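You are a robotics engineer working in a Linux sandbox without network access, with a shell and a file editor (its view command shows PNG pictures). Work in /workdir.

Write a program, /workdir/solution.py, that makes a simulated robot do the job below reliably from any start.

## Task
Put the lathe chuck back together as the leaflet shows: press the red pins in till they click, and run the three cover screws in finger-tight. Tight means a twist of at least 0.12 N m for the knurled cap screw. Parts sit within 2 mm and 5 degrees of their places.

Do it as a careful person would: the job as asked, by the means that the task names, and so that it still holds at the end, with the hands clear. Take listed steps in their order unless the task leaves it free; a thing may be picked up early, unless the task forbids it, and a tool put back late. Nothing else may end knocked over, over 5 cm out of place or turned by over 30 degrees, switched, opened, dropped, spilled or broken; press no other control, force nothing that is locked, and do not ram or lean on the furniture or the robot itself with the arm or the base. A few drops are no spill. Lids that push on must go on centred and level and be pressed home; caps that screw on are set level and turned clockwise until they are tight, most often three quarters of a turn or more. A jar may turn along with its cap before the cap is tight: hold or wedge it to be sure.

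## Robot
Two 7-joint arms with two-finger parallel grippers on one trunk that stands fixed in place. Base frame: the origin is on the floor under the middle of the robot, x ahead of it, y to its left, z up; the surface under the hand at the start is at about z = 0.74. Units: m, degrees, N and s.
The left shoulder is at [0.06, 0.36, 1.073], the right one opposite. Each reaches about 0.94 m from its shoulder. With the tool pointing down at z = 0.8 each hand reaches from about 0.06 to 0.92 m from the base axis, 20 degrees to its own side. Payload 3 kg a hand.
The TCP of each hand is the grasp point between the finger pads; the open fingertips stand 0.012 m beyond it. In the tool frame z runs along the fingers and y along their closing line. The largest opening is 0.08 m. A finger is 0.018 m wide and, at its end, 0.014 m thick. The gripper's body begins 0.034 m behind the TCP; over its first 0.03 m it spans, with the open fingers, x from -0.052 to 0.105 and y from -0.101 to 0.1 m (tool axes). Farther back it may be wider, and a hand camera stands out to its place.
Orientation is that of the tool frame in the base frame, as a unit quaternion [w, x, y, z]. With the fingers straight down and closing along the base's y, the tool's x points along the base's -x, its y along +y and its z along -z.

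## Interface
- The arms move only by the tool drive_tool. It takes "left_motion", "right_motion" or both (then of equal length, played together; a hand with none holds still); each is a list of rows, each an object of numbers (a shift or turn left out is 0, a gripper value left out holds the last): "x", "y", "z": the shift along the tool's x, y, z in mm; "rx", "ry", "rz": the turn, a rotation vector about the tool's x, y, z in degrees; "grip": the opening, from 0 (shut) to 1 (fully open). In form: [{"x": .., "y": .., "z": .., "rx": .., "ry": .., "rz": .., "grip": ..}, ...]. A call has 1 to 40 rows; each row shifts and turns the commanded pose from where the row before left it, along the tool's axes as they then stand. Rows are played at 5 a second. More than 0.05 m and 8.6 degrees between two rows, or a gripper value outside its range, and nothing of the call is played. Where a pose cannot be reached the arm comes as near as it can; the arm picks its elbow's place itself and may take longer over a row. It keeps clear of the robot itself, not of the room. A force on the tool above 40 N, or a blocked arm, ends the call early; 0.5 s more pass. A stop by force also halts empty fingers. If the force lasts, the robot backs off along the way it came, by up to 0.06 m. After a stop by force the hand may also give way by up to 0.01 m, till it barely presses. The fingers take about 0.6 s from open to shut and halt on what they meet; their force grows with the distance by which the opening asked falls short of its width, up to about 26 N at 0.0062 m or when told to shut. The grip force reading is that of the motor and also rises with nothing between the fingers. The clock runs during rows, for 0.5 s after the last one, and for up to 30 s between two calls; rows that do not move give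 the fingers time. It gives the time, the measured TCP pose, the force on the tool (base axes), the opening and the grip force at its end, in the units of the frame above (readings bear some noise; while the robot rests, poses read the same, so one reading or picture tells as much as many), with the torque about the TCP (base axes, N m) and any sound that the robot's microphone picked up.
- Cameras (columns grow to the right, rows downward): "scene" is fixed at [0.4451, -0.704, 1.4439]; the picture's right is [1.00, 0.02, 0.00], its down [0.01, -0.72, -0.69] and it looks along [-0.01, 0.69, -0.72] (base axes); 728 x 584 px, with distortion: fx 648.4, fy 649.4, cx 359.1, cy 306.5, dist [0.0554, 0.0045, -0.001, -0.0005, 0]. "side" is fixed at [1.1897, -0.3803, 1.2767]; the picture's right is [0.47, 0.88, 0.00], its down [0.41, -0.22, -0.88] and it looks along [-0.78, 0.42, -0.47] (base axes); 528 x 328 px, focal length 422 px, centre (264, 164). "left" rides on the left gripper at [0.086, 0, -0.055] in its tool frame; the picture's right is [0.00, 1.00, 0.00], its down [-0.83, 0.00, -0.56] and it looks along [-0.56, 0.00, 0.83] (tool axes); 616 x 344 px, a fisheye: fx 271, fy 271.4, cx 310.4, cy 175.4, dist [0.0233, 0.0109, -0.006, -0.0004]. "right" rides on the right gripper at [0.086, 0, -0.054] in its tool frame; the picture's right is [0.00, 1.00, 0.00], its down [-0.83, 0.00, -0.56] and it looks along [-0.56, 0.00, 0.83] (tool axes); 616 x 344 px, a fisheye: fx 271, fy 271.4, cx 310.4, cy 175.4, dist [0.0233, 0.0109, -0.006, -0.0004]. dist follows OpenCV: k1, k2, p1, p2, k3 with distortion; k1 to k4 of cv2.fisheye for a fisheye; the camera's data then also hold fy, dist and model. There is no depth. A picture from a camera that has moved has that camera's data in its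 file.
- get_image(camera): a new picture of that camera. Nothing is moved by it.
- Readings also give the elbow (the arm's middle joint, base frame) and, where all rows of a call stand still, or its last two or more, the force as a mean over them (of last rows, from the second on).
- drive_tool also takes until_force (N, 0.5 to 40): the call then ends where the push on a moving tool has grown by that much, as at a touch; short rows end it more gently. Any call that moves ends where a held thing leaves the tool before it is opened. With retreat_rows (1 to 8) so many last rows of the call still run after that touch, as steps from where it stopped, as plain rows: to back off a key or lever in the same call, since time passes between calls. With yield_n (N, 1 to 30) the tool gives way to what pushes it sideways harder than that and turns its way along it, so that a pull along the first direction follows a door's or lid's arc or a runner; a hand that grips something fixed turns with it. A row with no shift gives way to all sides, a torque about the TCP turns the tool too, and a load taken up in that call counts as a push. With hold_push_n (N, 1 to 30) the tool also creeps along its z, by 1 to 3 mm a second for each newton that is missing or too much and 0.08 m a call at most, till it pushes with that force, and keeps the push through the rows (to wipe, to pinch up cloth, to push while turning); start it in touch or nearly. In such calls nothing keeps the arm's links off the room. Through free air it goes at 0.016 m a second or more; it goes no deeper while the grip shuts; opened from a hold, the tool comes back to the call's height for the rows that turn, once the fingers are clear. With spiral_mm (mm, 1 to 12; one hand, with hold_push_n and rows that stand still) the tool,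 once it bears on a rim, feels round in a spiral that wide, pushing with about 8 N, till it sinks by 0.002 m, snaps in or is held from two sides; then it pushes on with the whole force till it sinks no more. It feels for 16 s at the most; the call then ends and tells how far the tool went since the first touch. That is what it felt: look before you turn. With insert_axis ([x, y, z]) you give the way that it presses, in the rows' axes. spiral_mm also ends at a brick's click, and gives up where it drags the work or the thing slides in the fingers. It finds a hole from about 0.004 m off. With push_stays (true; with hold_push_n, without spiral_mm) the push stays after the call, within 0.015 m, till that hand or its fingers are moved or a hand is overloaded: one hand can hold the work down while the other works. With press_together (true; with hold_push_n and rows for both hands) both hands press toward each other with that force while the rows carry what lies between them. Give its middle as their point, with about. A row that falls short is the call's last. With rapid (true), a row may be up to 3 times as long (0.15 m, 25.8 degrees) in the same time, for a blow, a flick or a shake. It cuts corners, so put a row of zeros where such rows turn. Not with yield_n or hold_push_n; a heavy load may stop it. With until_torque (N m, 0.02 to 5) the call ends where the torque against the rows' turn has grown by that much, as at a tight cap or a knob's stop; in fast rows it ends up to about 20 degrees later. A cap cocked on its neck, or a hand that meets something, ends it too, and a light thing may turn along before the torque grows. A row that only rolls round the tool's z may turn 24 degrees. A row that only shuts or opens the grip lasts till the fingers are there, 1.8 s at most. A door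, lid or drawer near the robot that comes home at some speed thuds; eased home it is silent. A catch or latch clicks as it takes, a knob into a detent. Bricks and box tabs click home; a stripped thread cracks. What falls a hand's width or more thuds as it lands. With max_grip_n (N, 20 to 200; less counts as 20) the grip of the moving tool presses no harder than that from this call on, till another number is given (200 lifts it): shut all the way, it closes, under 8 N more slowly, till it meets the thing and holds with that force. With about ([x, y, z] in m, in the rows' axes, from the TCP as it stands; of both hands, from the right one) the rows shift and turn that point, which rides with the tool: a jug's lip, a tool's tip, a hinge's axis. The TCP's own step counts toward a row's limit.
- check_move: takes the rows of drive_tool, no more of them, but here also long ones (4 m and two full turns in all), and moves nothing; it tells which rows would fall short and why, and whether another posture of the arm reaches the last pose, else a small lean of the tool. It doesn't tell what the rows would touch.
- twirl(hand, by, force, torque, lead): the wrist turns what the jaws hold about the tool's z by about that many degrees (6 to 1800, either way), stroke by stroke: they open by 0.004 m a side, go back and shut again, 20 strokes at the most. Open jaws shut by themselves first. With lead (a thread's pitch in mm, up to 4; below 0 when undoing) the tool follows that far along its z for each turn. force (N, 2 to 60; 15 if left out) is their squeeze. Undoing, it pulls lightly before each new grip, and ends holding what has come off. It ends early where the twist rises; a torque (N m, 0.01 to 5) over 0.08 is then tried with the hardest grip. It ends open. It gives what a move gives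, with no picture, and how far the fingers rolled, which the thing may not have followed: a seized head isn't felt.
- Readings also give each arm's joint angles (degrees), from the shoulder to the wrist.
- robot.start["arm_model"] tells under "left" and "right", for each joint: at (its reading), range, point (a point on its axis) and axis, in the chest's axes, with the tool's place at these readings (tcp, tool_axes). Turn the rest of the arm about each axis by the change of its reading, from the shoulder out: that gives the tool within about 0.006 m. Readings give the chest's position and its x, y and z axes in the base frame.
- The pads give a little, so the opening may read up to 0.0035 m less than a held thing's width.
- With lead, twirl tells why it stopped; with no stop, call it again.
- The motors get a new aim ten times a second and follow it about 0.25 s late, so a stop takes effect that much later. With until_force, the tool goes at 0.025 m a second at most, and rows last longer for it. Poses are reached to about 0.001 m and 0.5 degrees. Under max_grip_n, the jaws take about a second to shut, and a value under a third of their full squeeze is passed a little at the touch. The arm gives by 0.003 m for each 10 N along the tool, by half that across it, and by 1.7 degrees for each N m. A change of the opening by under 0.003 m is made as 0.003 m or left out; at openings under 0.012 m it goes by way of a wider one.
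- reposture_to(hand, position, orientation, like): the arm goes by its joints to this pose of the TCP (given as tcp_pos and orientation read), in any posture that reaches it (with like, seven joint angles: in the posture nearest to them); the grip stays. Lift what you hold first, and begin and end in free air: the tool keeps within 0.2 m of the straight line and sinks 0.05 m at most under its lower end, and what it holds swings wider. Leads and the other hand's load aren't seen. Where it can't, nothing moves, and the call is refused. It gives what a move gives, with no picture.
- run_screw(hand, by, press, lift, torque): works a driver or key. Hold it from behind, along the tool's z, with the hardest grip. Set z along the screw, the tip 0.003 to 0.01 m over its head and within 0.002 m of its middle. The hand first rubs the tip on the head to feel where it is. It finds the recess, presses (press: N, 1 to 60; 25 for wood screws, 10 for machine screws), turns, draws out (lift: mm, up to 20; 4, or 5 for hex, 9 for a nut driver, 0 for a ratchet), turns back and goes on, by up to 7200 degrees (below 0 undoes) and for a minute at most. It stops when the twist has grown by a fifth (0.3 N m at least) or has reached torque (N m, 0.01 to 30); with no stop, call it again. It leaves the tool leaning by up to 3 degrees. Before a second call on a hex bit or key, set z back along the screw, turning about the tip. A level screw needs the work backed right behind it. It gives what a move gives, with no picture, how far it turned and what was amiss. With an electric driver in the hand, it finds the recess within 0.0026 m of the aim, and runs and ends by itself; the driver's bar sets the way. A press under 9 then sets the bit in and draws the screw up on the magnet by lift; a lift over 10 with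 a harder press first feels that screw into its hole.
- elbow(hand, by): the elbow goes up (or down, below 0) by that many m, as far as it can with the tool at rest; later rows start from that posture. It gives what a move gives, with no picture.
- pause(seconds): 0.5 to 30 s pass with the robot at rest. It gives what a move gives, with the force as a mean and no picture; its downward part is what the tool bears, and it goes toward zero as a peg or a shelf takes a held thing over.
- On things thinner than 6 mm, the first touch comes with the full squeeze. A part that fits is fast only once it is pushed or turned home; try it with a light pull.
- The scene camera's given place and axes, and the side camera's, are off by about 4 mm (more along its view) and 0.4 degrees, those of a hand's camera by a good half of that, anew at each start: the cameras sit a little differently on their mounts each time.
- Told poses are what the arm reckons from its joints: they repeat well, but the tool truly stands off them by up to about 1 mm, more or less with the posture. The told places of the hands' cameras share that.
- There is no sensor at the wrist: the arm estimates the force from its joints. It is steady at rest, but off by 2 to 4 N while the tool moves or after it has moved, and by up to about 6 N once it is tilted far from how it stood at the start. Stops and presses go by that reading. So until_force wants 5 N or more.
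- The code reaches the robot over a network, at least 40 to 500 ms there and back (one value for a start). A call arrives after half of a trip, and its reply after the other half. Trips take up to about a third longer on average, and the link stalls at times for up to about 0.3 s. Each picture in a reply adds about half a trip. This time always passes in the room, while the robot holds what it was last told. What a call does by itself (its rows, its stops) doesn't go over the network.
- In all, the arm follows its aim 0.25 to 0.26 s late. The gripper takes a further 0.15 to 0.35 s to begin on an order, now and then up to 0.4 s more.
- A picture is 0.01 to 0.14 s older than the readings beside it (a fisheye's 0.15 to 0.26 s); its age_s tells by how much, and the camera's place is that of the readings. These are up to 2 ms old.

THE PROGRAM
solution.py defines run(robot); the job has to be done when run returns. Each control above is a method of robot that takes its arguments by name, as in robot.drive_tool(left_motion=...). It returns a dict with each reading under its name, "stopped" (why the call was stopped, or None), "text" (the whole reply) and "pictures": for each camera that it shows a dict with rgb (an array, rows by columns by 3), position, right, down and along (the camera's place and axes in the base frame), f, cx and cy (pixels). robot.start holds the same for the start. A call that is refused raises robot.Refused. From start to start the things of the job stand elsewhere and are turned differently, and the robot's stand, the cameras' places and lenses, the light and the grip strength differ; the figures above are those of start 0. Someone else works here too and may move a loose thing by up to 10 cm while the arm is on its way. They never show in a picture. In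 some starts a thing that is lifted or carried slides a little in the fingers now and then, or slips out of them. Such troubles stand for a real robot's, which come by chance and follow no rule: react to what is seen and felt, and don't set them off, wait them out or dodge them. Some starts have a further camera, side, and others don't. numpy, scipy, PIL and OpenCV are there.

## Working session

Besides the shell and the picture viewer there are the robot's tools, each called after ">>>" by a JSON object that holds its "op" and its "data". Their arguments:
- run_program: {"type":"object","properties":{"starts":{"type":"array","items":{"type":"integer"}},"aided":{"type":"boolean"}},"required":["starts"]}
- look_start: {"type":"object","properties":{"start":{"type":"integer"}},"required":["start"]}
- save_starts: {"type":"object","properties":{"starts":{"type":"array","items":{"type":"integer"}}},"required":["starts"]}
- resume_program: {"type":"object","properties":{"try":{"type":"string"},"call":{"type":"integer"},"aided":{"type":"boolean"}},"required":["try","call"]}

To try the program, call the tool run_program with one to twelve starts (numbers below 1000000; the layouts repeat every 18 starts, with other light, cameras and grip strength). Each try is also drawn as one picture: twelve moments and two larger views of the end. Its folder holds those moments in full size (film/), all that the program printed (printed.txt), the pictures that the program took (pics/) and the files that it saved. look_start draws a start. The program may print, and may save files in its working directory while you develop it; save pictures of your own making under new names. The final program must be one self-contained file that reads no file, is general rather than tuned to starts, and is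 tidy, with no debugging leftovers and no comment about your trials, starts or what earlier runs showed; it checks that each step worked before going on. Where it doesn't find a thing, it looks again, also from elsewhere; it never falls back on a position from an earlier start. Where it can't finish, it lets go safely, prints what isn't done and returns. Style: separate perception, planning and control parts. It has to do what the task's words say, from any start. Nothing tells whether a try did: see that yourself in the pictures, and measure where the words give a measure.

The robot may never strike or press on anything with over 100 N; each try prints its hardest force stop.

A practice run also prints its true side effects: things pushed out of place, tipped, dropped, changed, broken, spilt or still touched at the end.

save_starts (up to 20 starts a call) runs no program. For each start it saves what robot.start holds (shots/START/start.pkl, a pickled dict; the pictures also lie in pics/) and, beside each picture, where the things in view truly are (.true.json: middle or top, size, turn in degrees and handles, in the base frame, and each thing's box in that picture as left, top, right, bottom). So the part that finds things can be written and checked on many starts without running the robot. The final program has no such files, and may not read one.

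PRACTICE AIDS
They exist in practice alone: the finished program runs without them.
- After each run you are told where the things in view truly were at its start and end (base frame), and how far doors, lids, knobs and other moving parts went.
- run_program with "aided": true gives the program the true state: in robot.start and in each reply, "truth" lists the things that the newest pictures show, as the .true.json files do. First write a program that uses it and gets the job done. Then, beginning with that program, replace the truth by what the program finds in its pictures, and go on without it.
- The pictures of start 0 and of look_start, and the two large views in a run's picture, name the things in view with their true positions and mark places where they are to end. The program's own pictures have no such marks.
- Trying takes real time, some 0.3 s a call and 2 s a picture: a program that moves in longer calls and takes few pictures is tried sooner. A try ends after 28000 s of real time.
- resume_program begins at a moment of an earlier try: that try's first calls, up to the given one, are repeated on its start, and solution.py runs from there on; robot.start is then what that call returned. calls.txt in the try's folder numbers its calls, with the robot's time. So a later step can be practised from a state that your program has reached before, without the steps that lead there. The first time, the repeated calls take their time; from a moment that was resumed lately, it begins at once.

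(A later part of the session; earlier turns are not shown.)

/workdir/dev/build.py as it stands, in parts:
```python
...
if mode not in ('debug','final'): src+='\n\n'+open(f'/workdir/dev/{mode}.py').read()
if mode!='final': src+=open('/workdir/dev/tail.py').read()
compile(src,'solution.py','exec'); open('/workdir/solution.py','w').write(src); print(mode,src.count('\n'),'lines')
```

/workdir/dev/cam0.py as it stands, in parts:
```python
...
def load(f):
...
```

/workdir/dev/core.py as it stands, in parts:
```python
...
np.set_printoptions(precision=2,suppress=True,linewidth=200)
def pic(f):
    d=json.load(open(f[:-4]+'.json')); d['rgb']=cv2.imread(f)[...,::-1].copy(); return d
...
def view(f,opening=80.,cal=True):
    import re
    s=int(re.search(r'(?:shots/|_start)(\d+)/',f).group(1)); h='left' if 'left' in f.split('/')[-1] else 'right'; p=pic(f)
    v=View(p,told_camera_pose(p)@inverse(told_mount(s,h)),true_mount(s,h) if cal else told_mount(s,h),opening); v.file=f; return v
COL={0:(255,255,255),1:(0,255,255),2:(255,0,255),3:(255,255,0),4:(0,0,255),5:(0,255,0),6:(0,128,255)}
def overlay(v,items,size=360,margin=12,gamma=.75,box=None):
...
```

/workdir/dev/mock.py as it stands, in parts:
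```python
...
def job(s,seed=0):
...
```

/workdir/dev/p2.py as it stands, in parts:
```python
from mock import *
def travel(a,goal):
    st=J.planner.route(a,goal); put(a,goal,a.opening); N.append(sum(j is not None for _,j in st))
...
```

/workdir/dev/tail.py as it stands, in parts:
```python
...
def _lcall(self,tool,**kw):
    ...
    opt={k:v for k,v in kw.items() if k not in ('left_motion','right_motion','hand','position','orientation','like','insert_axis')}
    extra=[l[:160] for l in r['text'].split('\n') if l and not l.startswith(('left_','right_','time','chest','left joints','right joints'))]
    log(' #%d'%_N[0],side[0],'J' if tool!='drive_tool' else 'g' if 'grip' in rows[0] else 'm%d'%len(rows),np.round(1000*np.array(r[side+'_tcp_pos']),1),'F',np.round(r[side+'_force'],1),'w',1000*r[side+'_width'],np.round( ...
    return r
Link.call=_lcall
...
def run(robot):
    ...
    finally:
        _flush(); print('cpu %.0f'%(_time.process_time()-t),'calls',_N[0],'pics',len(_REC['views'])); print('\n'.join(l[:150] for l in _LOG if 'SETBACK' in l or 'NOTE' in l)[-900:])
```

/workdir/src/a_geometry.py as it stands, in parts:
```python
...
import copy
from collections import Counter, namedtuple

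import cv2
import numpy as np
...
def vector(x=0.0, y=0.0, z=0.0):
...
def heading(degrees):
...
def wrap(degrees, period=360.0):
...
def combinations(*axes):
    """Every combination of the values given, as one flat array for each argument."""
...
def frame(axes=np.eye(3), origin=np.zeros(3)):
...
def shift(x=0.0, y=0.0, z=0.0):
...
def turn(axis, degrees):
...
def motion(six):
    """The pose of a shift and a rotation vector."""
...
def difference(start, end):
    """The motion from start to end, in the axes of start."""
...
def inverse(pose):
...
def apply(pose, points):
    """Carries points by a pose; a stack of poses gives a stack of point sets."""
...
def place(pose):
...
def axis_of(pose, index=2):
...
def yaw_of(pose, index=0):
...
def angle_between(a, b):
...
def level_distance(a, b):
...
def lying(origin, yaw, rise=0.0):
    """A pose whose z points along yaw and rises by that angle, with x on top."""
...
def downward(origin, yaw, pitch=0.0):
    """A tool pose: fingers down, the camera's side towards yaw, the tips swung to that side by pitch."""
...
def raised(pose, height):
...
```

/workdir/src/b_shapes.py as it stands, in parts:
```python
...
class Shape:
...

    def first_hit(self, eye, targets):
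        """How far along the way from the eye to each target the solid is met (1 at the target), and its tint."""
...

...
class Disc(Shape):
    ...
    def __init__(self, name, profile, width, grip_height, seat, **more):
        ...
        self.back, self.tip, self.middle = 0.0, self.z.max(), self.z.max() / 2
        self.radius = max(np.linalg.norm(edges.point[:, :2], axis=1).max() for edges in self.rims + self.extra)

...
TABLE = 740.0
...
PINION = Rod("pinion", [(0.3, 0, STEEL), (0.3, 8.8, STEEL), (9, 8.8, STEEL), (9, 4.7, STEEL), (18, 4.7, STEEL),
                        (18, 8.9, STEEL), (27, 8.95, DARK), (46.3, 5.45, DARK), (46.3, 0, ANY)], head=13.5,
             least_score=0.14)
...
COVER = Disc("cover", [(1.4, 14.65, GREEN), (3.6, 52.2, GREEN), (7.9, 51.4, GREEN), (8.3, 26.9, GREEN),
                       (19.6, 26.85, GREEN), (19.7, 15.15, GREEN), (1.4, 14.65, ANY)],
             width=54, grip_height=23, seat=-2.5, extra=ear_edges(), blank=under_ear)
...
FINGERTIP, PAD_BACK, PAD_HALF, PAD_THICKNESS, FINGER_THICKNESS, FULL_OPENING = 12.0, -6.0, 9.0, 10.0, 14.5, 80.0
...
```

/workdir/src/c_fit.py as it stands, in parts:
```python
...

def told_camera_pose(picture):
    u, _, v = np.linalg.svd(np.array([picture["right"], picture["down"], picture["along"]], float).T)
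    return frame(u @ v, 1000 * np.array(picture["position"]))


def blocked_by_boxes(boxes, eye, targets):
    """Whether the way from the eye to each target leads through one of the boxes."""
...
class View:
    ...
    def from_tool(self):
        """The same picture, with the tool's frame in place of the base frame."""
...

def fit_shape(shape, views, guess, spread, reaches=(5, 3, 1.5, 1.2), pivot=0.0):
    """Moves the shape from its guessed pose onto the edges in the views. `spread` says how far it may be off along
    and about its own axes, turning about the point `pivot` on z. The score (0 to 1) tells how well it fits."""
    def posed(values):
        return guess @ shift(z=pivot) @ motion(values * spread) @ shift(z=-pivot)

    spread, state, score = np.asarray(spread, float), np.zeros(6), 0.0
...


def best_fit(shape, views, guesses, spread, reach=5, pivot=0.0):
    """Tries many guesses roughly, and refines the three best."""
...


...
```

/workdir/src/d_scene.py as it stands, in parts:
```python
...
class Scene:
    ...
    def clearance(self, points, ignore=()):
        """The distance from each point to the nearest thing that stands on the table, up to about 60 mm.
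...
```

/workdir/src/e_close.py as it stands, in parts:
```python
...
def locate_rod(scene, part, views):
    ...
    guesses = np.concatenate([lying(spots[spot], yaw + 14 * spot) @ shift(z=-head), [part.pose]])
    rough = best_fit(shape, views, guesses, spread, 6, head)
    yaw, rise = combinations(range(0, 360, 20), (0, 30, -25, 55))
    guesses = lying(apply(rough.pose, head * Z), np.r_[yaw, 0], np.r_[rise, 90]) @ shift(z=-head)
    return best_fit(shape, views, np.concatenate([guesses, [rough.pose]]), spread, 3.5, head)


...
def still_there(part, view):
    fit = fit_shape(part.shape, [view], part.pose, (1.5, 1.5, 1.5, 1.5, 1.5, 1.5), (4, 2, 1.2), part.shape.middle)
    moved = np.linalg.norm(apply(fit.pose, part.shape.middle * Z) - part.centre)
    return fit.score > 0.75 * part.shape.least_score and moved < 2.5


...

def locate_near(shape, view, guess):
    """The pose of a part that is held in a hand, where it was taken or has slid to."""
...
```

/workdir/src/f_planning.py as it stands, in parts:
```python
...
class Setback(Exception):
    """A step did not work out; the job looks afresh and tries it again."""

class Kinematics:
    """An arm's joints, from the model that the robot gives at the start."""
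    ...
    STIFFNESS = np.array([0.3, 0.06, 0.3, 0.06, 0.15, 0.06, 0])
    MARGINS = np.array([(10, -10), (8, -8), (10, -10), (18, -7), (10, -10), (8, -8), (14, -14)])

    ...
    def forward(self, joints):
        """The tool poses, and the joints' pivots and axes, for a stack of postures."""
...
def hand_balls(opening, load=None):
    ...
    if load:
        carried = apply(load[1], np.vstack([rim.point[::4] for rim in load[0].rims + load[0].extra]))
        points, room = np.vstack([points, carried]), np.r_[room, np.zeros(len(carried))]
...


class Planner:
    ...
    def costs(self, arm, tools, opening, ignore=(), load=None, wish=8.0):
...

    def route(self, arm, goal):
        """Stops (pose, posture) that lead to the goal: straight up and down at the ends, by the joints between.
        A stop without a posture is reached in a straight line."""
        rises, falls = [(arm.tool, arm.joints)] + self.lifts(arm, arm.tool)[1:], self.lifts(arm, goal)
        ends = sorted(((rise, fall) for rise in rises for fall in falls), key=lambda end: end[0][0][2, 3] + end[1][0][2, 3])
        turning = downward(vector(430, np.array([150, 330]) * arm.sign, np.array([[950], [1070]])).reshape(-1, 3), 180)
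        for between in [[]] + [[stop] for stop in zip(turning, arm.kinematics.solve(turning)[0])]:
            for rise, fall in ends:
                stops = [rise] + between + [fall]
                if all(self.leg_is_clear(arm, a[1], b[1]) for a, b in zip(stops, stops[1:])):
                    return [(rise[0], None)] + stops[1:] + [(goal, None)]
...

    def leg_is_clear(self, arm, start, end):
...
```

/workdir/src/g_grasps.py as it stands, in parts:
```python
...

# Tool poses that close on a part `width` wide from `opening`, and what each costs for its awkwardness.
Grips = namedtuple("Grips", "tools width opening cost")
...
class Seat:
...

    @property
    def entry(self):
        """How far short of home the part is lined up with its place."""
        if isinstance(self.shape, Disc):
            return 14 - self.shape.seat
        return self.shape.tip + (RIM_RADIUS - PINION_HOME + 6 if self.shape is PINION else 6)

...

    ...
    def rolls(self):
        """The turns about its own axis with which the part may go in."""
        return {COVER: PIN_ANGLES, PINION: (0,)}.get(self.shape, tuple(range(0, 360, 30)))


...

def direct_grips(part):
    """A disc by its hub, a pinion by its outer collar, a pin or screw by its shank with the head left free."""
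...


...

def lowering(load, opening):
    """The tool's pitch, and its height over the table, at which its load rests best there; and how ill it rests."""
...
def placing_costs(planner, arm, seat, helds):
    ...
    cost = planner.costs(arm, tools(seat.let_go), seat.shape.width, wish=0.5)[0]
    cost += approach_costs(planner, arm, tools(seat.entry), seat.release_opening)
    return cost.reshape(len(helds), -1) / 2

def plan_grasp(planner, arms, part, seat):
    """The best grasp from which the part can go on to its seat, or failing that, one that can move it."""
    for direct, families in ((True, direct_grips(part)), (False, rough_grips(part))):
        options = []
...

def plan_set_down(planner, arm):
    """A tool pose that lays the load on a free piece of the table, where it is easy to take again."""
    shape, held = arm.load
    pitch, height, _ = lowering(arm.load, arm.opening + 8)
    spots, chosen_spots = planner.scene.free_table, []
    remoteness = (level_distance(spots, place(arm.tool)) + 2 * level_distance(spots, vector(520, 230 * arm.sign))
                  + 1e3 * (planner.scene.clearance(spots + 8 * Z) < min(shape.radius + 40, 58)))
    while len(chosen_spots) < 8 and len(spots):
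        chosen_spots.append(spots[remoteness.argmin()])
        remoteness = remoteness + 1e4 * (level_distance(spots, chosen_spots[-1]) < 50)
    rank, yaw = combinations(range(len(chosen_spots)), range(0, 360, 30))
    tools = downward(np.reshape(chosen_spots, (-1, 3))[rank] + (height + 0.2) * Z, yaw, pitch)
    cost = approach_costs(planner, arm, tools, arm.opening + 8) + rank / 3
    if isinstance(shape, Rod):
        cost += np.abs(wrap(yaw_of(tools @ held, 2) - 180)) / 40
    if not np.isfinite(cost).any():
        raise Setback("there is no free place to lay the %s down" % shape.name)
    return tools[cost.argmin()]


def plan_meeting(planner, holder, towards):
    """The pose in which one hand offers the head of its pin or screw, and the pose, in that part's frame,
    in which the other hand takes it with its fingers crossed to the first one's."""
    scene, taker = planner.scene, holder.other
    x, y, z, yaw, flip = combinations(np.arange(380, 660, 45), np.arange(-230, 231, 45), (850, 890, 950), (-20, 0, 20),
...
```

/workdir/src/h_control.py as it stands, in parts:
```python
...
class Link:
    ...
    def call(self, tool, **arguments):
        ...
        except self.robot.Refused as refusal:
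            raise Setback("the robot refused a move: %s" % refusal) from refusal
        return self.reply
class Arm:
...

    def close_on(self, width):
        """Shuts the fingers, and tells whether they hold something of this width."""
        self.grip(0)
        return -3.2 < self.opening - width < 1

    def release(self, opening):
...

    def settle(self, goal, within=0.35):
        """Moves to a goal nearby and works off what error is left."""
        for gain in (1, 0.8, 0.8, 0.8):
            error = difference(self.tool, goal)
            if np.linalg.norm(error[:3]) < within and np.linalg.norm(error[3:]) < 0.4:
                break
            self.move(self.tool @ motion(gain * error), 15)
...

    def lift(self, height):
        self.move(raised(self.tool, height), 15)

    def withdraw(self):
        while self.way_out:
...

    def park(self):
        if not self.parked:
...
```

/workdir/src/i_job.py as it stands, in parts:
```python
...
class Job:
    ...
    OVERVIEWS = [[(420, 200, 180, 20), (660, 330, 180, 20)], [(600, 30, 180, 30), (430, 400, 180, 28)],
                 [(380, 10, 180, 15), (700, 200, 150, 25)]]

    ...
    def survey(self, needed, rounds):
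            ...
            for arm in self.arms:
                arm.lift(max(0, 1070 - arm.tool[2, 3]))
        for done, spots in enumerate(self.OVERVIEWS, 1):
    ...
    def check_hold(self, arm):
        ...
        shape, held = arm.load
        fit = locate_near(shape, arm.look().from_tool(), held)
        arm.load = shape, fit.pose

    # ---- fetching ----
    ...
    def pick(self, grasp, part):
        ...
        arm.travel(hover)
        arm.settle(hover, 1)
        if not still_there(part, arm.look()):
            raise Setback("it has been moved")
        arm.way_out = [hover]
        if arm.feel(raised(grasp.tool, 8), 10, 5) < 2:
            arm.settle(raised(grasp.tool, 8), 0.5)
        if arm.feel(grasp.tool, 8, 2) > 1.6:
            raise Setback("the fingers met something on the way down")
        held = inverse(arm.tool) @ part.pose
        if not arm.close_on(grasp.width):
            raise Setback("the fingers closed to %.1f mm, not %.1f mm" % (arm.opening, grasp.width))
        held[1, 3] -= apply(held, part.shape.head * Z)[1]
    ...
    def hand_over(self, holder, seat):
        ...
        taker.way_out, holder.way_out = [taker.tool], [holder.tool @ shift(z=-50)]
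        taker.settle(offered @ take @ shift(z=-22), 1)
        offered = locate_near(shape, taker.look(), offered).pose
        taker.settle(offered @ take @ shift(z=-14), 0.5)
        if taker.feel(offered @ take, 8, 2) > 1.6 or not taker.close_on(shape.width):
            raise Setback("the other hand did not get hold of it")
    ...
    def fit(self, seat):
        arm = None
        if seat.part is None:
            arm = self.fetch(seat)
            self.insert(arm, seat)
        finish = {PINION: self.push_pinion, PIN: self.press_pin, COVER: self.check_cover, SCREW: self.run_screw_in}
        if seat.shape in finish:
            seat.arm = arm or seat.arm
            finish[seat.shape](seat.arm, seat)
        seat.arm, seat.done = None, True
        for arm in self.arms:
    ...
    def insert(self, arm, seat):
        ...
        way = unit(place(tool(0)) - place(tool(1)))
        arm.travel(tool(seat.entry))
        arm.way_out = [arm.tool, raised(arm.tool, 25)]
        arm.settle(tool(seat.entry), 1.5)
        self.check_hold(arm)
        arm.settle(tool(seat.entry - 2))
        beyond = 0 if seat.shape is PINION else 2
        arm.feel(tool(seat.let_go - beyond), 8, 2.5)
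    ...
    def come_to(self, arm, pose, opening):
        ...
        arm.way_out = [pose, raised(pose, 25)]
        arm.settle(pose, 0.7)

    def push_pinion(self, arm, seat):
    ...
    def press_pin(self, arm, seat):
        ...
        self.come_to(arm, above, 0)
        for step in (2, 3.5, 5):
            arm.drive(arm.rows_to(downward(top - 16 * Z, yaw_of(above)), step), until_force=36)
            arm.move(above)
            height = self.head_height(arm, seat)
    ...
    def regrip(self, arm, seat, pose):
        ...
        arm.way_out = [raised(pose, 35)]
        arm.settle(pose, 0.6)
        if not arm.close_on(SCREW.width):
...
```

```bash
cd /workdir && grep -B2 "REFUSED" runs/017_start0/log.txt | grep -v SETBACK | sed 's/\(\.[0-9][0-9][0-9]\)[0-9]*/\1/g' | cut -c1-210; sed -n 505,560p runs/017_start0/log.txt | cut -c1-120
```

```text
 752.9  #424 l m4 [514.2 297.9 798.6] F [ 0.4  1.1 -2. ] w 6.7 j7 6  
 752.9 #425 REFUSED reposture_to {'hand': 'left', 'position': [0.425, 0.22, 0.85], 'orientation': [0.219, 0.756, 0.529, -0.313], 'like': [3.759, 9.289, 2.567, 147.502, 57.465, 53.962, -151.606]} the robot refus
--
1184.8  #661 l m5 [515.5 297.1 798.9] F [-0.8  2.5 -3.1] w 6.7 j7 7  
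1184.8 #662 REFUSED reposture_to {'hand': 'left', 'position': [0.425, 0.22, 0.85], 'orientation': [0.219, 0.756, 0.529, -0.313], 'like': [3.759, 9.289, 2.567, 147.502, 57.465, 53.962, -151.606]} the robot refus
--
1245.1  #694 l m4 [514.5 296.7 799. ] F [-0.1  1.9 -1.4] w 6.7 j7 9  
1245.1 #695 REFUSED reposture_to {'hand': 'left', 'position': [0.425, 0.22, 0.85], 'orientation': [0.219, 0.756, 0.529, -0.313], 'like': [3.759, 9.289, 2.567, 147.502, 57.465, 53.962, -151.606]} the robot refus
--
1321.2  #733 l m4 [514.2 297.9 799.2] F [-0.1  2.6 -2.5] w 6.7 j7 7  
1321.2 #734 REFUSED reposture_to {'hand': 'left', 'position': [0.425, 0.22, 0.85], 'orientation': [0.219, 0.756, 0.529, -0.313], 'like': [3.759, 9.289, 2.567, 147.502, 57.465, 53.962, -151.606]} the robot refus
--
1396.1  #770 l m4 [516.6 296.7 799. ] F [-2.2  1.5 -2.3] w 6.7 j7 8  
1396.1 #771 REFUSED reposture_to {'hand': 'left', 'position': [0.425, 0.22, 0.85], 'orientation': [0.219, 0.756, 0.529, -0.313], 'like': [3.759, 9.289, 2.567, 147.502, 57.465, 53.962, -151.606]} the robot refus
--
1452.2  #797 l J [ 451.8    9.1 1071.8] F [ 0.   0.2 -0.1] w 80.0 [ 21   3  18 113   9  76  36]  
1452.2 #799 REFUSED reposture_to {'hand': 'left', 'position': [0.748, 0.170, 1.060], 'orientation': [-0.209, 0.252, 0.943, 0.056], 'like': [18.078, 60.499, -2.759, 24.000, -3.727, 119.049, -15.024]} the robot r
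--
1499.3  #819 l J [ 450.9    9.1 1071.6] F [-0.9  3.5 -1.2] w 80.0 [ 21   3  18 113   8  76  36]  
1499.3 #821 REFUSED reposture_to {'hand': 'left', 'position': [0.748, 0.170, 1.060], 'orientation': [-0.209, 0.252, 0.943, 0.056], 'like': [18.078, 60.499, -2.759, 24.000, -3.727, 119.049, -15.024]} the robot r
 897.1  #500 r m2 [460.8 100.  834.7] F [-0.4  0.6  0.5] w 22.7 j7 -166  
 898.4  #501 r g [460.7 100.1 835.4] F [-0.4  0.1  3.5] w 13.5 j7 -166  
 902.7  #502 r m10 [460.5 100.2 834.6] F [-1.7 -0.2  3.2] w 13.5 j7 48 {'until_torque': 0.3} 
 904.0  #503 r g [460.5 100.2 833.7] F [0.1 0.2 0.2] w 23.5 j7 48  
 906.8  #504 r m10 [460.5 100.1 833.8] F [ 0.4 -1.5 -0.2] w 23.5 j7 -165  
 908.0  #505 r g [460.8 100.4 834.4] F [-0.1 -0.3  0.5] w 13.5 j7 -165  
 910.7  #506 r m10 [460.1 100.2 833.6] F [-4.5 -2.9  4.2] w 13.5 j7 47 {'until_torque': 0.3} 
 912.5  #507 r g [460.2 100.1 833.5] F [ 0.2 -0.9  1. ] w 23.5 j7 48  
 915.5  #508 r m11 [460.9  99.9 832.3] F [-0.5 -0.6  0.7] w 23.5 j7 -166  
 916.7  #509 r m2 [460.6 100.4 832.6] F [-0.5  0.4  0.1] w 23.5 j7 -165  
 917.8  #510 r m2 [460.7  99.4 832.7] F [-0.1  0.1 -0.6] w 23.5 j7 -165  
 918.9  #511 r m2 [460.5 100.4 832.8] F [0.1 0.2 0.6] w 23.5 j7 -165  
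 920.0  #512 r g [460.8 100.4 833.5] F [ 0.6 -0.5  2.2] w 13.5 j7 -165  
 924.3  #513 r m10 [460.1 100.3 832.7] F [-0.2 -2.   4.3] w 13.5 j7 48 {'until_torque': 0.3} 
 925.5  #514 r g [460.4 100.4 831.4] F [-0.3 -1.   0. ] w 23.5 j7 48  
 928.5  #515 r m11 [460.5 100.5 831.8] F [ 0.1 -0.2  0.2] w 23.5 j7 -165  
 929.6  #516 r m2 [460.7  99.4 831.4] F [ 0.6 -0.5 -0.1] w 23.5 j7 -165  
 930.7  #517 r m2 [460.2  99.6 831.5] F [ 0.5 -0.3  0.4] w 23.5 j7 -165  
 931.7  #518 r m2 [460.4  99.7 831.7] F [0.4 0.7 0.3] w 23.5 j7 -165  
 933.1  #519 r g [460.5  99.7 831.7] F [0.5 0.8 0.4] w 14.7 j7 -165  
 935.8  #520 r m10 [461.  100.1 830.8] F [-0.2 -0.3  0.2] w 14.7 j7 48 {'until_torque': 0.3} 
 937.1  #521 r g [461.  100.2 830.8] F [-0.6 -0.9  0.3] w 22.7 j7 48  
 940.0  #522 r m10 [460.3 100.  831.1] F [ 0.6 -1.1  0.1] w 22.7 j7 -165  
 941.2  #523 r g [460.4 100.  831.5] F [ 2.3 -1.4  0.8] w 13.8 j7 -165  
 944.9  #524 r m10 [460.6 100.3 831.7] F [ 0.6 -0.7  1. ] w 13.8 j7 2 {'until_torque': 0.3} TORQ9
 946.3  #525 r g [460.6 100.3 831.6] F [ 0.8  0.2 -0.4] w 23.8 j7 2  
 948.6  #526 r m8 [460.9 100.3 832.2] F [ 0.9 -0.7  0.8] w 23.8 j7 -165  
 949.7  #527 r m2 [460.5 100.2 829.5] F [-0.1  0.2  0.9] w 23.8 j7 -164  
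 950.8  #528 r m2 [460.9 100.1 830.7] F [ 0.4 -0.4  0.6] w 23.8 j7 -164  
 952.1  #529 r g [460.9 100.1 830.7] F [ 0.2 -0.3  0.7] w 14.7 j7 -164  
 953.1  #530 r m10 [460.9 100.3 830.9] F [-0.5  0.1  2.2] w 14.7 j7 -162 {'until_torque': 0.15} TORQ2
 954.7  #531 r g [461.  100.2 830.4] F [-0.8  0.6  1. ] w 22.7 j7 -163  
 956.0  #532 r m3 [460.  100.  848.8] F [-0.3  0.2  0.3] w 22.7 j7 -163  
 957.3  #533 r g [460.  100.1 848.7] F [-0.4  0.1  0.1] w 0.0 j7 -163  
 960.1  #534 r m11 [460.3  99.2 837.6] F [0.9 1.1 0.5] w 0.0 j7 -163 {'until_force': 7} STOP10
 961.5  #535 r m4 [460.4  99.  837.6] F [0.8 0.9 0.1] w 0.0 j7 -163 {'until_force': 7} STOP4
 961.5 NOTE screw height -0.21 -0.3
 962.7  #536 r m2 [460.3 100.1 848.5] F [ 0.2  0.4 -0.3] w 0.0 j7 -163  
 964.0  #537 r m3 [460.2  99.9 873.2] F [ 0.4  0.2 -0.7] w 0.0 j7 -164  
 965.5  #538 r g [460.2 100.  873.2] F [ 0.1 -0.1 -0.7] w 80.0 j7 -164  
 968.4  #539 r J [ 480.6 -349.9  808.9] F [-0.3 -0.3  0.5] w 80.0 [   1   13    0  152    0   16 -148]  
 972.0  #541 r J [ 490.5 -343.8  808.5] F [-0.7 -1.   0.6] w 80.0 [  5  14  -3 150   2  17 -59]  
 972.0 FIT79 block pics [540, 542] at [ 426.49 -186.13  738.9 ] axis [-0.  0.  1.] score 0.52 moved [-0.83  4.25  0.    
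 972.0 FIT80 screw pics [540, 542] at [ 486.23 -353.81  749.45] axis [0.75 0.67 0.01] score 0.47  
 972.0 FIT81 screw pics [540, 542] at [ 486.23 -353.81  749.45] axis [0.75 0.67 0.01] score 0.47  
 978.9  #543 r g [ 489.3 -344.7  808.9] F [-0.7  0.3  1.2] w 26.5 j7 -59  
 980.2  #544 r J [ 482.3 -356.9  799.1] F [-0.3 -1.   1. ] w 26.5 [  4  15  -3 151   3  14 -43]  
 980.2 FIT82 screw pics [545] at [ 486.34 -353.53  749.03] axis [ 0.75  0.67 -0.01] score 0.6 moved [ 0.13 -0.14  0.26  
 983.3  #546 r m9 [ 482.6 -357.   762.7] F [0.4 0.2 0.4] w 26.5 j7 -44 {'until_force': 10} 
 985.3  #547 r m6 [ 482.6 -357.3  754. ] F [ 0.4 -0.1 -0.1] w 26.5 j7 -44 {'until_force': 8} 
 986.6  #548 r g [ 482.6 -357.3  754.3] F [ 1.1 -0.7  0.7] w 15.8 j7 -44  
 988.3  #549 r m5 [ 482.2 -357.1  799.2] F [-0.4 -0.1 -0.6] w 15.8 j7 -42  
 992.4  #550 r J [ 568.  -232.5  798. ] F [-0.9 -1.1 -0.5] w 15.8 [   8   25    5  132   -5   24 -163]  
 996.5  #551 r m17 [ 567.8 -232.5  754.1] F [-0.1 -0.9 -0.6] w 15.8 j7 -160 {'until_force': 6} STOP17
 997.6  #552 r m2 [ 567.8 -232.4  754.1] F [-1.1 -2.5  4.3] w 15.5 j7 -160 {'until_force': 6} 
 999.3  #553 r g [ 567.8 -232.5  754.1] F [ 0.4 -1.   0.3] w 25.5 j7 -160  
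```

```bash
cd /workdir && sed -n 420,428p runs/017_start0/calls.txt | cut -c1-200; python - <<'E'
import sys; sys.path.insert(0,'dev')
from mock import *
J=job(0); k=J.left.kinematics; print(k.limits, k.pivots)
a=np.array([8,18,0,144,1,18,7.]); b=np.array([3.759, 9.289, 2.567, 147.502, 57.465, 53.962, -151.606])
T,P,_=k.forward(a+np.linspace(0,1,9)[:,None]*(b-a)); print(np.c_[place(T),P[:,5],apply(T,vector(105,0,-50)),apply(T,vector(0,100,-50)),apply(T,vector(0,-100,-50))].round())
E
cat > solution.py <<'E'
import numpy as np
def run(robot):
    print(robot.start['text'][-600:])
    q=[0.21949819938655474, 0.7567978077333786, 0.5299155298754943, -0.3134759159373914]; like=[3.76,9.29,2.57,147.5,57.47,53.96,-151.6]
    home=dict(hand='left',position=list(robot.start['left_tcp_pos']),orientation=list(robot.start['left_orientation']),like=list(robot.start['left_joint angles']))
    for p,l in (([.425,.22,.85],like),([.425,.22,.85],None),([.425,.22,.88],like),([.425,.22,.92],like),([.45,.22,.85],like),([.48,.22,.85],like),([.425,.19,.85],like),([.425,.15,.85],like)):
        try:
            r=robot.reposture_to(hand='left',position=p,orientation=q,**({'like':l} if l else {})); print(p,bool(l),'ok',r['left_joint angles'],r['left_tcp_pos'])
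            try:
                r=robot.reposture_to(hand='left',position=[.425,.22,.85],orientation=q,like=like); print('   then ok',r['left_joint angles'])
            except robot.Refused as e: print('   then',e)
            robot.reposture_to(**home)
        except robot.Refused as e: print(p,bool(l),e)
E
```

```text
420 747.1 s drive_tool
421 748.2 s drive_tool
422 750.1 s drive_tool
423 751.4 s drive_tool
424 752.9 s drive_tool
425 755.1 s reposture_to
426 759.3 s drive_tool
427 760.4 s drive_tool
428 761.5 s drive_tool
[[-164.  164.]
 [ -99.   99.]
 [-164.  164.]
 [   6.  174.]
 [-164.  164.]
 [ -33.  179.]
 [-209.  119.]] [[  59.66  359.82 1073.  ]
 [  59.66  359.82 1073.  ]
 [  69.66  357.63 1388.8 ]
 [ 147.87  331.66 1386.2 ]
 [ 511.92  210.9  1301.4 ]
 [ 511.92  210.9  1301.4 ]
 [ 595.43  183.14 1194.4 ]]
[[ 516.  296.  801.  429.  308. 1008.  411.  296.  851.  517.  396.  851.  516.  196.  852.]
 [ 501.  300.  801.  428.  310. 1014.  403.  326.  857.  527.  399.  845.  482.  205.  857.]
 [ 486.  299.  803.  427.  311. 1019.  399.  351.  860.  536.  393.  837.  449.  215.  867.]
 [ 470.  293.  805.  425.  313. 1025.  399.  370.  857.  541.  377.  828.  418.  228.  879.]
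 [ 456.  284.  810.  424.  314. 1030.  404.  381.  849.  544.  352.  822.  392.  242.  891.]
 [ 444.  272.  816.  422.  316. 1036.  413.  382.  836.  544.  321.  823.  370.  258.  899.]
 [ 435.  256.  825.  421.  317. 1041.  426.  372.  823.  542.  286.  833.  354.  273.  901.]
 [ 428.  239.  836.  419.  319. 1046.  442.  352.  813.  538.  251.  854.  345.  283.  896.]
 [ 425.  220.  850.  417.  320. 1051.  462.  323.  811.  531.  219.  885.  343.  287.  885.]]
```

>>> {"op": "resume_program", "data": {"try": "017_start0", "call": 424}}

```text
start 0: the program ran to its end; ended at 813 s after 18 calls; force stops 2, the hardest at 62 N; side effects: sc screw0 is still touched; picture: runs/018_start0/film.png
truly, at the start (base frame, m): scroll gear middle [0.609, 0.278, 0.752], turned 50.0 degrees; thrust ring middle [0.364, 0.267, 0.744], turned 50.0 degrees; back cover middle [0.561, 0.497, 0.75], turned -104.0 degrees; pinion middle [0.37, -0.135, 0.761], turned -77.0 degrees; pinion middle [0.384, -0.198, 0.761], turned -77.0 degrees; pinion middle [0.399, -0.262, 0.761], turned -77.0 degrees; retaining pin middle [0.571, -0.294, 0.746], turned -95.0 degrees; knurled cap screw middle [0.669, 0.166, 0.748], turned 59.0 degrees; retaining pin middle [0.684, -0.002, 0.746], turned -132.0 degrees; knurled cap screw middle [0.357, -0.034, 0.748], turned 94.0 degrees; retaining pin middle [0.64, -0.072, 0.746], turned -151.0 degrees; knurled cap screw middle [0.487, -0.352, 0.748], turned 40.0 degrees; parts block middle [0.427, -0.188, 0.749], turned -77.0 degrees; leaflet middle [0.845, 0.052, 0.873], turned -80.0 degrees
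truly, at the end (base frame, m): scroll gear middle [0.52, 0.1, 0.786], turned -98.0 degrees; thrust ring middle [0.52, 0.1, 0.802], turned 54.0 degrees; back cover middle [0.525, 0.108, 0.817], turned 150.0 degrees; pinion middle [0.495, 0.143, 0.794], turned -150.0 degrees; pinion middle [0.495, 0.058, 0.794], turned -30.0 degrees; pinion middle [0.569, 0.1, 0.794], turned 89.0 degrees; retaining pin middle [0.58, 0.1, 0.81], turned -118.0 degrees; knurled cap screw middle [0.523, 0.298, 0.792], turned 91.0 degrees; retaining pin middle [0.49, 0.152, 0.81], turned -88.0 degrees; knurled cap screw middle [0.357, -0.034, 0.748], turned 94.0 degrees; retaining pin middle [0.49, 0.048, 0.81], turned -151.0 degrees; knurled cap screw middle [0.487, -0.352, 0.748], turned 40.0 degrees; leaflet middle [0.845, 0.052, 0.873], turned -80.0 degrees; parts block middle [0.427, -0.188, 0.749], turned -77.0 degrees
angles: [8.3, 18.2, -0.3, 144.4, 1.2, 17.5, 6.9]
left_elbow: [0.2351, 0.3352, 1.3471]
right_tcp_pos: [0.4002, -0.4695, 1.05]
right_orientation: [-0.001, -0.002, 1.0, 0.002]
right_force: [0.2, -0.9, 1.5]
right_ft_torque: [0.31, 0.09, 0.04]
right_width: 0.0217
right_grip_force: 0.0
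right_joint angles: [-7.6, -33.4, -10.0, 153.7, -6.2, 59.6, -13.0]
right_elbow: [-0.0472, -0.3599, 1.382]
left joints allow a turn about the tool's z of: [260.0, -160.0]
chest position: [-0.0002, -0.0002, 1.073]
chest axes: [[1.0, 0.0001, 0.0], [-0.0001, 1.0, 0.0], [0.0, 0.0, 1.0]]
stops so far: 2, the hardest at 62 N
[0.425, 0.22, 0.85] True it found no way there; nothing moved
[0.425, 0.22, 0.85] False ok [-41.3, 13.2, 47.0, 148.7, 49.6, 47.0, -146.6] [0.4252, 0.2195, 0.8501]
   then ok [2.5, 9.3, 3.8, 147.6, 57.4, 53.8, -151.9]
[0.425, 0.22, 0.88] True ok [-2.1, 4.3, 7.8, 148.5, 54.7, 56.5, -147.4] [0.4254, 0.2199, 0.8802]
   then ok [3.7, 9.3, 2.6, 147.5, 57.6, 54.1, -151.5]
[0.425, 0.22, 0.92] True ok [6.3, -2.4, -1.2, 149.3, 52.0, 60.3, -142.7] [0.4244, 0.2196, 0.9198]
   then ok [6.6, 9.4, -0.3, 147.4, 57.9, 54.3, -152.1]
[0.45, 0.22, 0.85] True ok [0.3, 12.1, 5.5, 143.3, 55.7, 54.4, -149.7] [0.4497, 0.2196, 0.8499]
   then ok [0.3, 9.3, 5.9, 147.6, 57.2, 53.5, -151.3]
[0.48, 0.22, 0.85] True ok [-6.8, 15.8, 12.0, 138.2, 52.4, 54.1, -147.0] [0.4798, 0.2202, 0.8497]
   then ok [2.8, 9.2, 3.6, 147.7, 57.3, 53.8, -151.7]
[0.425, 0.19, 0.85] True it found no way there; nothing moved
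[0.425, 0.15, 0.85] True it found no way there; nothing moved
```

```bash
cd /workdir && python - <<'E'
def sub(p,*pairs):
    s=open(p).read()
    for a,b in pairs:
        assert s.count(a)==1,(p,a,s.count(a)); s=s.replace(a,b)
    open(p,'w').write(s)
sub('src/c_fit.py',
('''def told_camera_pose(picture):
    u, _, v = np.linalg.svd(np.array([picture["right"], picture["down"], picture["along"]], float).T)
    return frame(u @ v, 1000 * np.array(picture["position"]))


''',''),
('''reaches=(5, 3, 1.5, 1.2), pivot=0.0):
    """Moves the shape from its guessed pose onto the edges in the views. `spread` says how far it may be off along
    and about its own axes, turning about the point `pivot` on z. The score (0 to 1) tells how well it fits."""
    def posed(values):
        return guess @ shift(z=pivot) @ motion(values * spread) @ shift(z=-pivot)
''','''reaches=(5, 3, 1.5, 1.2), pivot=frame()):
    """Moves the shape from its guessed pose onto the edges in the views. `spread` says how far it may be off along
    and about the axes of `pivot`, a pose in the shape's frame. The score (0 to 1) tells how well it fits."""
    def posed(values):
        return guess @ pivot @ motion(values * spread) @ inverse(pivot)
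'''),
('reach=5, pivot=0.0','reach=5, pivot=frame()'))
sub('dev/core.py',('def pic(f):','''def told_camera_pose(picture):
    u, _, v = np.linalg.svd(np.array([picture["right"], picture["down"], picture["along"]], float).T)
    return frame(u @ v, 1000 * np.array(picture["position"]))
def pic(f):'''))
sub('src/e_close.py',
('spread, 6, head)','spread, 6, shift(z=head))'),('spread, 3.5, head)','spread, 3.5, shift(z=head))'),
('''    fit = fit_shape(part.shape, [view], part.pose, (1.5, 1.5, 1.5, 1.5, 1.5, 1.5), (4, 2, 1.2), part.shape.middle)
''','''    fit = fit_shape(part.shape, [view], part.pose, np.full(6, 1.5), (4, 2, 1.2), shift(z=part.shape.middle))
'''))
s=open('src/e_close.py').read(); s=s[:s.index('def locate_near')]+'''def locate_offered(shape, view, guess):
    """The pose of a pin or screw that the other hand holds out."""
    return fit_shape(shape, [view], guess, (0.8, 0.8, 0.8, 2.5, 2.5, 0.01), (5, 3, 2, 1.5, 1.2), shift(z=shape.head))


def locate_held(shape, view, held):
    """The pose of a part in the tool's frame: where it was taken, unless it has plainly slid between the pads."""
    view, pads = view.from_tool(), shift(z=FINGERTIP / 2)
    kept = fit_shape(shape, [view], held, (0.5, 0.3, 0.5, 1, 1.5, 1.5), (4, 2.5, 1.5, 1.2), inverse(held) @ pads)
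    across, down, tip = combinations((-3.5, 0, 3.5), (-3.5, 0, 3.5, 7), (-24, -12, 0, 12, 24))
    guesses = pads @ shift(across, 0, down) @ turn(Y, tip) @ inverse(pads) @ held
    slid = best_fit(shape, [view], guesses, (2, 0.3, 2, 1, 7, 2), 4, inverse(held) @ pads)
    return slid if slid.score > 1.1 * kept.score else kept


'''; open('src/e_close.py','w').write(s)
sub('src/f_planning.py',
('(18, -7)','(24, -7)'),
('''class Kinematics:''','''class Refusal(Setback):
    """The robot would not make a move."""


class Kinematics:'''),
('''    def route(self, arm, goal):
        """Stops (pose, posture) that lead to the goal: straight up and down at the ends, by the joints between.
        A stop without a posture is reached in a straight line."""
''','''    def route(self, arm, goal, refused):
        """Stops (pose, posture) that lead to the goal: straight up and down at the ends, by the joints between.
        A stop without a posture is reached in a straight line. No leg is like one of those refused."""
        def usable(leg):
            return all(np.abs(leg - other).max() > 7 for other in refused) and self.leg_is_clear(arm, *leg)

'''),
('''        ends = sorted(((rise, fall) for rise in rises for fall in falls), key=lambda end: end[0][0][2, 3] + end[1][0][2, 3])
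        turning = downward(vector(430, np.array([150, 330]) * arm.sign, np.array([[950], [1070]])).reshape(-1, 3), 180)
''','''        ends = sorted(product(rises, falls), key=lambda pair: sum(pose[2, 3] for pose, _ in pair))
        turning = downward(vector(*combinations([430], (150 * arm.sign, 330 * arm.sign), (950, 1070))), 180)
'''),
('''if all(self.leg_is_clear(arm, a[1], b[1]) for a, b in zip(stops, stops[1:])):''','''if all(usable(np.array([a[1], b[1]])) for a, b in zip(stops, stops[1:])):'''))
sub('src/a_geometry.py',('from collections import Counter, namedtuple\n','from collections import Counter, namedtuple\nfrom itertools import product\n'))
sub('src/h_control.py',
('raise Setback("the robot refused a move','raise Refusal("the robot refused a move'),
('''    def close_on(self, width):
        """Shuts the fingers, and tells whether they hold something of this width."""
        self.grip(0)
        return -3.2 < self.opening - width < 1
''','''    def close_on(self, width):
        """Shuts the fingers, and tells whether they hold something of this width, or of any if it is None."""
        self.grip(0)
        return self.opening > 2.5 if width is None else -3.2 < self.opening - width < 1
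'''),
('''    def settle(self, goal, within=0.35):
        """Moves to a goal nearby and works off what error is left."""
        for gain in (1, 0.8, 0.8, 0.8):
            error = difference(self.tool, goal)
            if np.linalg.norm(error[:3]) < within and np.linalg.norm(error[3:]) < 0.4:
''','''    def settle(self, goal, within=0.8):
        """Moves to a goal nearby and works off what error is left."""
        for gain in (1, 0.7, 0.7):
            error = difference(self.tool, goal)
            if np.linalg.norm(error[:3]) < within and np.linalg.norm(error[3:]) < 0.7 * within:
'''))
s=open('src/h_control.py').read(); i=s.index('    def travel('); j=s.index('    def park(')
s=s[:i]+'''    def reposture(self, pose, joints):
        x, y, z, w = map(float, Rotation.from_matrix(pose[:3, :3]).as_quat())
        stopped = self.call("reposture_to", hand=self.side, position=list(map(float, place(pose) / 1000)),
                            orientation=[w, x, y, z], like=list(map(float, joints)))
        if stopped:
            raise Setback("a move of the %s hand was stopped: %s" % (self.side, stopped))

    def travel(self, goal):
        """Goes to a pose by a planned route, and by another one if the robot refuses that."""
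        refused = []
        while len(refused) < 8:
            try:
                for pose, joints in self.planner.route(self, goal, refused):
                    if joints is not None:
                        leg = np.array([self.joints, joints])
                        self.reposture(pose, joints)
                    elif np.abs(difference(self.tool, pose)).max() > 3:
                        self.move(pose)
                return
            except Refusal:
                refused.append(leg)
        raise Setback("the robot refuses every way for the %s hand" % self.side)

'''+s[j:]; open('src/h_control.py','w').write(s)

s=open('src/g_grasps.py').read(); i=s.index('def direct_grips'); j=s.index('def lowering')
s=s[:i]+'''def astride(shape):
    """The tool's pose, in the frame of a rod that lies flat, with which the rod is taken to be put in: a pinion by
    its outer collar, a pin or screw by its shank with the head left free."""
    above, along = (8.6, PINION_GRIP) if shape is PINION else (FINGERTIP + 1.2 - shape.radius, PAD_HALF + 2)
    return frame(np.stack([Z, Y, -X], 1), vector(above, 0, along))


def direct_grips(part):
    """Grips from which the part can go on to its seat. A disc is taken by its hub."""
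    shape = part.shape
    if isinstance(shape, Disc):
        yaw, pitch = combinations(np.arange(0, 360, 15), (0, 15, 30, -15))
        return [Grips(part.pose @ pinch((shape.grip_height - FINGERTIP) * Z, yaw, pitch), shape.width,
                      shape.width + spare, cost + np.abs(pitch) / 8 + (shape is COVER) * np.abs(wrap(yaw, 120)) / 30)
                for spare, cost in ((20, 0), (8, 1.5))]
    if shape is PINION:
        roll, flip = combinations((0, -7, 7, -13, 13), (0, 180))
        tools = part.pose @ turn(Z, roll) @ shift(np.abs(roll) / 8) @ astride(shape) @ turn(Z, flip)
        return [Grips(tools, shape.width, shape.width + 12, np.abs(roll) / 4)]
    if abs(90 - angle_between(axis_of(part.pose), Z)) > 5:
        return []
    return [Grips((part.pose @ astride(shape))[None], shape.shank, shape.shank + spare, np.array([cost]))
            for spare, cost in ((12, 0), (6, 1))]


def rough_grips(part, turns, width=None, cost=0.0):
    """Grips that can only move a rod to where it lies better, with the hand turned from its axis by these angles."""
    shape = part.shape
    turned, pitch, depth, ahead = combinations(turns, (-22, -10, 0, 15, 30, 45), (6.5, 5, 3.3), (-5, 0, 5))
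    bearing = yaw_of(part.pose, 2) + turned
    along = shape.head + (shape.middle - shape.head) * np.abs(heading(turned)[:, 1]) * np.hypot(*axis_of(part.pose)[:2])
    aim, across = apply(part.pose, along[:, None] * Z), heading(bearing + 90)
    reach = ((apply(part.pose, shape.skin) - aim[:, None]) * across[:, None]).sum(-1)
    aim += across * (reach.max(1) + reach.min(1))[:, None] / 2
    tools = pinch(aim - vector(z=depth) + ahead[:, None] * heading(bearing), bearing, pitch)
    usable = np.abs(((aim - place(tools)) * axis_of(tools, 0)).sum(1)) < 6.5
    cost = cost + np.abs(pitch) / 25 - depth / 3 + np.abs(ahead) / 6 + np.ptp(reach, axis=1) / 4
    return [Grips(tools[usable], width, np.ptp(reach, axis=1).max() + spare, cost[usable] + 8 / spare)
            for spare in (10, 5)]


def grip_choices(part):
    """Kinds of grips, from the best to the last resort, and whether they are direct."""
    yield True, direct_grips(part)
    if isinstance(part.shape, Rod):
        rise = abs(90 - angle_between(axis_of(part.pose), Z))
        square = rough_grips(part, range(0, 360, 30) if rise > 70 else (0, 180, 12, -12, 168, 192), part.shape.width)
        yield False, square + (rough_grips(part, (90, 270)) if rise < 25 and part.shape is not PINION else [])
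        yield False, rough_grips(part, [turned for turned in range(0, 360, 15) if turned % 180])


'''+s[j:]
i=s.index('def plan_set_down'); j=s.index('def plan_meeting')
s=s[:i]+'''def plan_set_down(planner, arm):
    """A tool pose that lays the load on a free piece of the table, where it is easy to take again."""
    (shape, held), opening = arm.load, min(arm.opening + 8, FULL_OPENING)
    pitch, height, _ = lowering(arm.load, opening)
    spots, chosen_spots = planner.scene.free_table, []
    remoteness = (level_distance(spots, place(arm.tool)) + 2 * level_distance(spots, vector(540, 250 * arm.sign))
                  + 1e3 * (planner.scene.clearance(spots + 8 * Z) < min(shape.radius + 40, 58))
                  + 4 * np.maximum(200 - level_distance(spots, place(planner.scene.chuck)), 0))
    while len(chosen_spots) < 12 and len(spots):
        chosen_spots.append(spots[remoteness.argmin()])
        remoteness = remoteness + 1e4 * (level_distance(spots, chosen_spots[-1]) < 50)
    rank, yaw = combinations(range(len(chosen_spots)), range(0, 360, 30))
    tools = downward(np.reshape(chosen_spots, (-1, 3))[rank] + (height + 0.2) * Z, yaw, pitch)
    cost = approach_costs(planner, arm, tools, opening) + rank / 3
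    if isinstance(shape, Rod):
        rest = lying(place(tools @ held) * [1, 1, 0] + (TABLE + shape.radius) * Z, yaw_of(tools @ held, 2))
        cost += sum(np.minimum(planner.costs(arm, rest @ turn(X, swing) @ astride(shape), 30, wish=20)[0], 8)
                    for swing in (-20, 0, 20)) / 3
    if not np.isfinite(cost).any():
        raise Setback("there is no free place to lay the %s down" % shape.name)
    return tools[cost.argmin()]


'''+s[j:]
open('src/g_grasps.py','w').write(s)
sub('src/g_grasps.py',
('for direct, families in ((True, direct_grips(part)), (False, rough_grips(part))):','for direct, families in grip_choices(part):'),
('PINION: (0,)}','PINION: (0, -7, 7, -13, 13)}'),
('''    cost += approach_costs(planner, arm, tools(seat.entry), seat.release_opening)
    return cost.reshape(len(helds), -1) / 2''','''    cost += approach_costs(planner, arm, tools(seat.entry), seat.release_opening)
    return (cost / 2 + angle_between(axis_of(tools(0)), -Z) / 10).reshape(len(helds), -1)'''),
('# Tool poses that close on a part `width` wide from `opening`,','# Tool poses that close from `opening` on a part `width` wide (None if unknown),'),
(' and what each costs for its awkwardness.',' and how awkward each one is.'))
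sub('src/b_shapes.py',
('''    def first_hit(self''','''    @property
    def skin(self):
        """Points all over the shape."""
        return np.vstack([edges.point[::2] for edges in self.rims + self.extra])

    def first_hit(self'''),
('''max(np.linalg.norm(edges.point[:, :2], axis=1).max() for edges in self.rims + self.extra)''','''level_distance(self.skin, 0).max()'''))
sub('src/f_planning.py',('apply(load[1], np.vstack([rim.point[::4] for rim in load[0].rims + load[0].extra]))','apply(load[1], load[0].skin[::2])'))
sub('src/i_job.py',
('(700, 200, 150, 25)]]','(670, 220, 150, 22)]]'),
('''        fit = locate_near(shape, arm.look().from_tool(), held)
        arm.load = shape, fit.pose
''','''        fit = locate_held(shape, arm.look(), held)
        if fit.score < shape.least_score:
            raise Setback("it cannot be made out in the fingers")
        arm.load = shape, fit.pose
'''),
('''        arm.settle(hover, 1)
''','''        arm.settle(hover, 1.5)
'''),
('''        if arm.feel(raised(grasp.tool, 8), 10, 5) < 2:
            arm.settle(raised(grasp.tool, 8), 0.5)
        if arm.feel(grasp.tool, 8, 2) > 1.6:
''','''        if arm.feel(raised(grasp.tool, 10), 10, 5) > 3 or arm.feel(grasp.tool, 8, 2) > 1.6:
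'''),
('''"the fingers closed to %.1f mm, not %.1f mm" % (arm.opening, grasp.width)''','''"the fingers closed to %.1f mm, which is not its width" % arm.opening'''),
('''        taker.settle(offered @ take @ shift(z=-22), 1)
        offered = locate_near(shape, taker.look(), offered).pose
        taker.settle(offered @ take @ shift(z=-14), 0.5)
''','''        taker.move(offered @ take @ shift(z=-22), 15)
        offered = locate_offered(shape, taker.look(), offered).pose
        taker.move(offered @ take @ shift(z=-14))
'''),
('''        arm = None
        if seat.part is None:
            arm = self.fetch(seat)
            self.insert(arm, seat)
''','''        if seat.part is None:
            seat.arm = self.fetch(seat)
            self.insert(seat.arm, seat)
'''),
('''            seat.arm = arm or seat.arm
''',''),
('seat.arm, seat.done = None, True','seat.done = True'),
('''        arm.travel(tool(seat.entry))
        arm.way_out = [arm.tool, raised(arm.tool, 25)]
        arm.settle(tool(seat.entry), 1.5)
        self.check_hold(arm)
        arm.settle(tool(seat.entry - 2))
''','''        arm.travel(tool(seat.entry + 5))
        arm.way_out = [arm.tool, raised(arm.tool, 25)]
        self.check_hold(arm)
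        arm.move(tool(seat.entry + 1))
        arm.settle(tool(seat.entry - 2))
'''),
('''        arm.settle(pose, 0.7)
''','''        arm.settle(pose, 1.2)
'''),
('''        for step in (2, 3.5, 5):
            arm.drive(arm.rows_to(downward(top - 16 * Z, yaw_of(above)), step), until_force=36)
''','''        for force, step in ((33, 1.0), (38, 2.0), (39, 4.0)):
            arm.drive(arm.rows_to(downward(top - 16 * Z, yaw_of(above)), step), until_force=force)
'''),
('arm.settle(pose, 0.6)','arm.settle(pose, 1.0)'))
sub('src/h_control.py',('''    def lift(self, height):
        self.move(raised(self.tool, height), 15)

''',''))
sub('src/i_job.py',('''                arm.lift(max(0, 1070 - arm.tool[2, 3]))''','''                if arm.tool[2, 3] < 1060:
                    arm.move(raised(arm.tool, 1070 - arm.tool[2, 3]))'''))
sub('dev/tail.py',
('''    extra=[l[:160] for l in r['text'].split('\\n') if l and not l.startswith(('left_','right_','time','chest','left joints','right joints'))]
''','''    import re
    extra=[re.sub(r'stopped in row (\\d+) \\(\\w+ hand\\): the (force on the tool changed|torque).*',r'STOP\\1',l)[:200] for l in r['text'].split('\\n') if l and not l.startswith(('left_','right_','time','chest','left joints','right joints','stops so far'))]
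'''),("opt or ''","' '.join('%s=%s'%(k[-6:],v) for k,v in opt.items())"),
("if 'SETBACK' in l or 'NOTE' in l)[-900:])","if 'NOTE' in l)[-300:])"))
E
cd dev && (OMP_NUM_THREADS=1 python p2.py 1 3 5 6 7 > p2a.out 2>&1 & OMP_NUM_THREADS=1 python p2.py 9 11 16 17 0 > p2b.out 2>&1; wait; cat p2a.out p2b.out)
```

```text
Traceback (most recent call last):
  File "/workdir/dev/p2.py", line 14, in <module>
    put(arm,arm.tool,80); t=P.viewpoint(arm,part.centre,V,(190,240) if isinstance(part.shape,Disc) else (140,180,230),[part]); travel(arm,t); V.append(namedtuple('V','pose')(t@arm.mount))
                                                                                                                               ~~~~~~^^^^^^^
  File "/workdir/dev/p2.py", line 3, in travel
    st=J.planner.route(a,goal); put(a,goal,a.opening); N.append(sum(j is not None for _,j in st))
TypeError: Planner.route() missing 1 required positional argument: 'refused'
Traceback (most recent call last):
  File "/workdir/dev/p2.py", line 14, in <module>
    put(arm,arm.tool,80); t=P.viewpoint(arm,part.centre,V,(190,240) if isinstance(part.shape,Disc) else (140,180,230),[part]); travel(arm,t); V.append(namedtuple('V','pose')(t@arm.mount))
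                                                                                                                               ~~~~~~^^^^^^^
  File "/workdir/dev/p2.py", line 3, in travel
    st=J.planner.route(a,goal); put(a,goal,a.opening); N.append(sum(j is not None for _,j in st))
TypeError: Planner.route() missing 1 required positional argument: 'refused'
```

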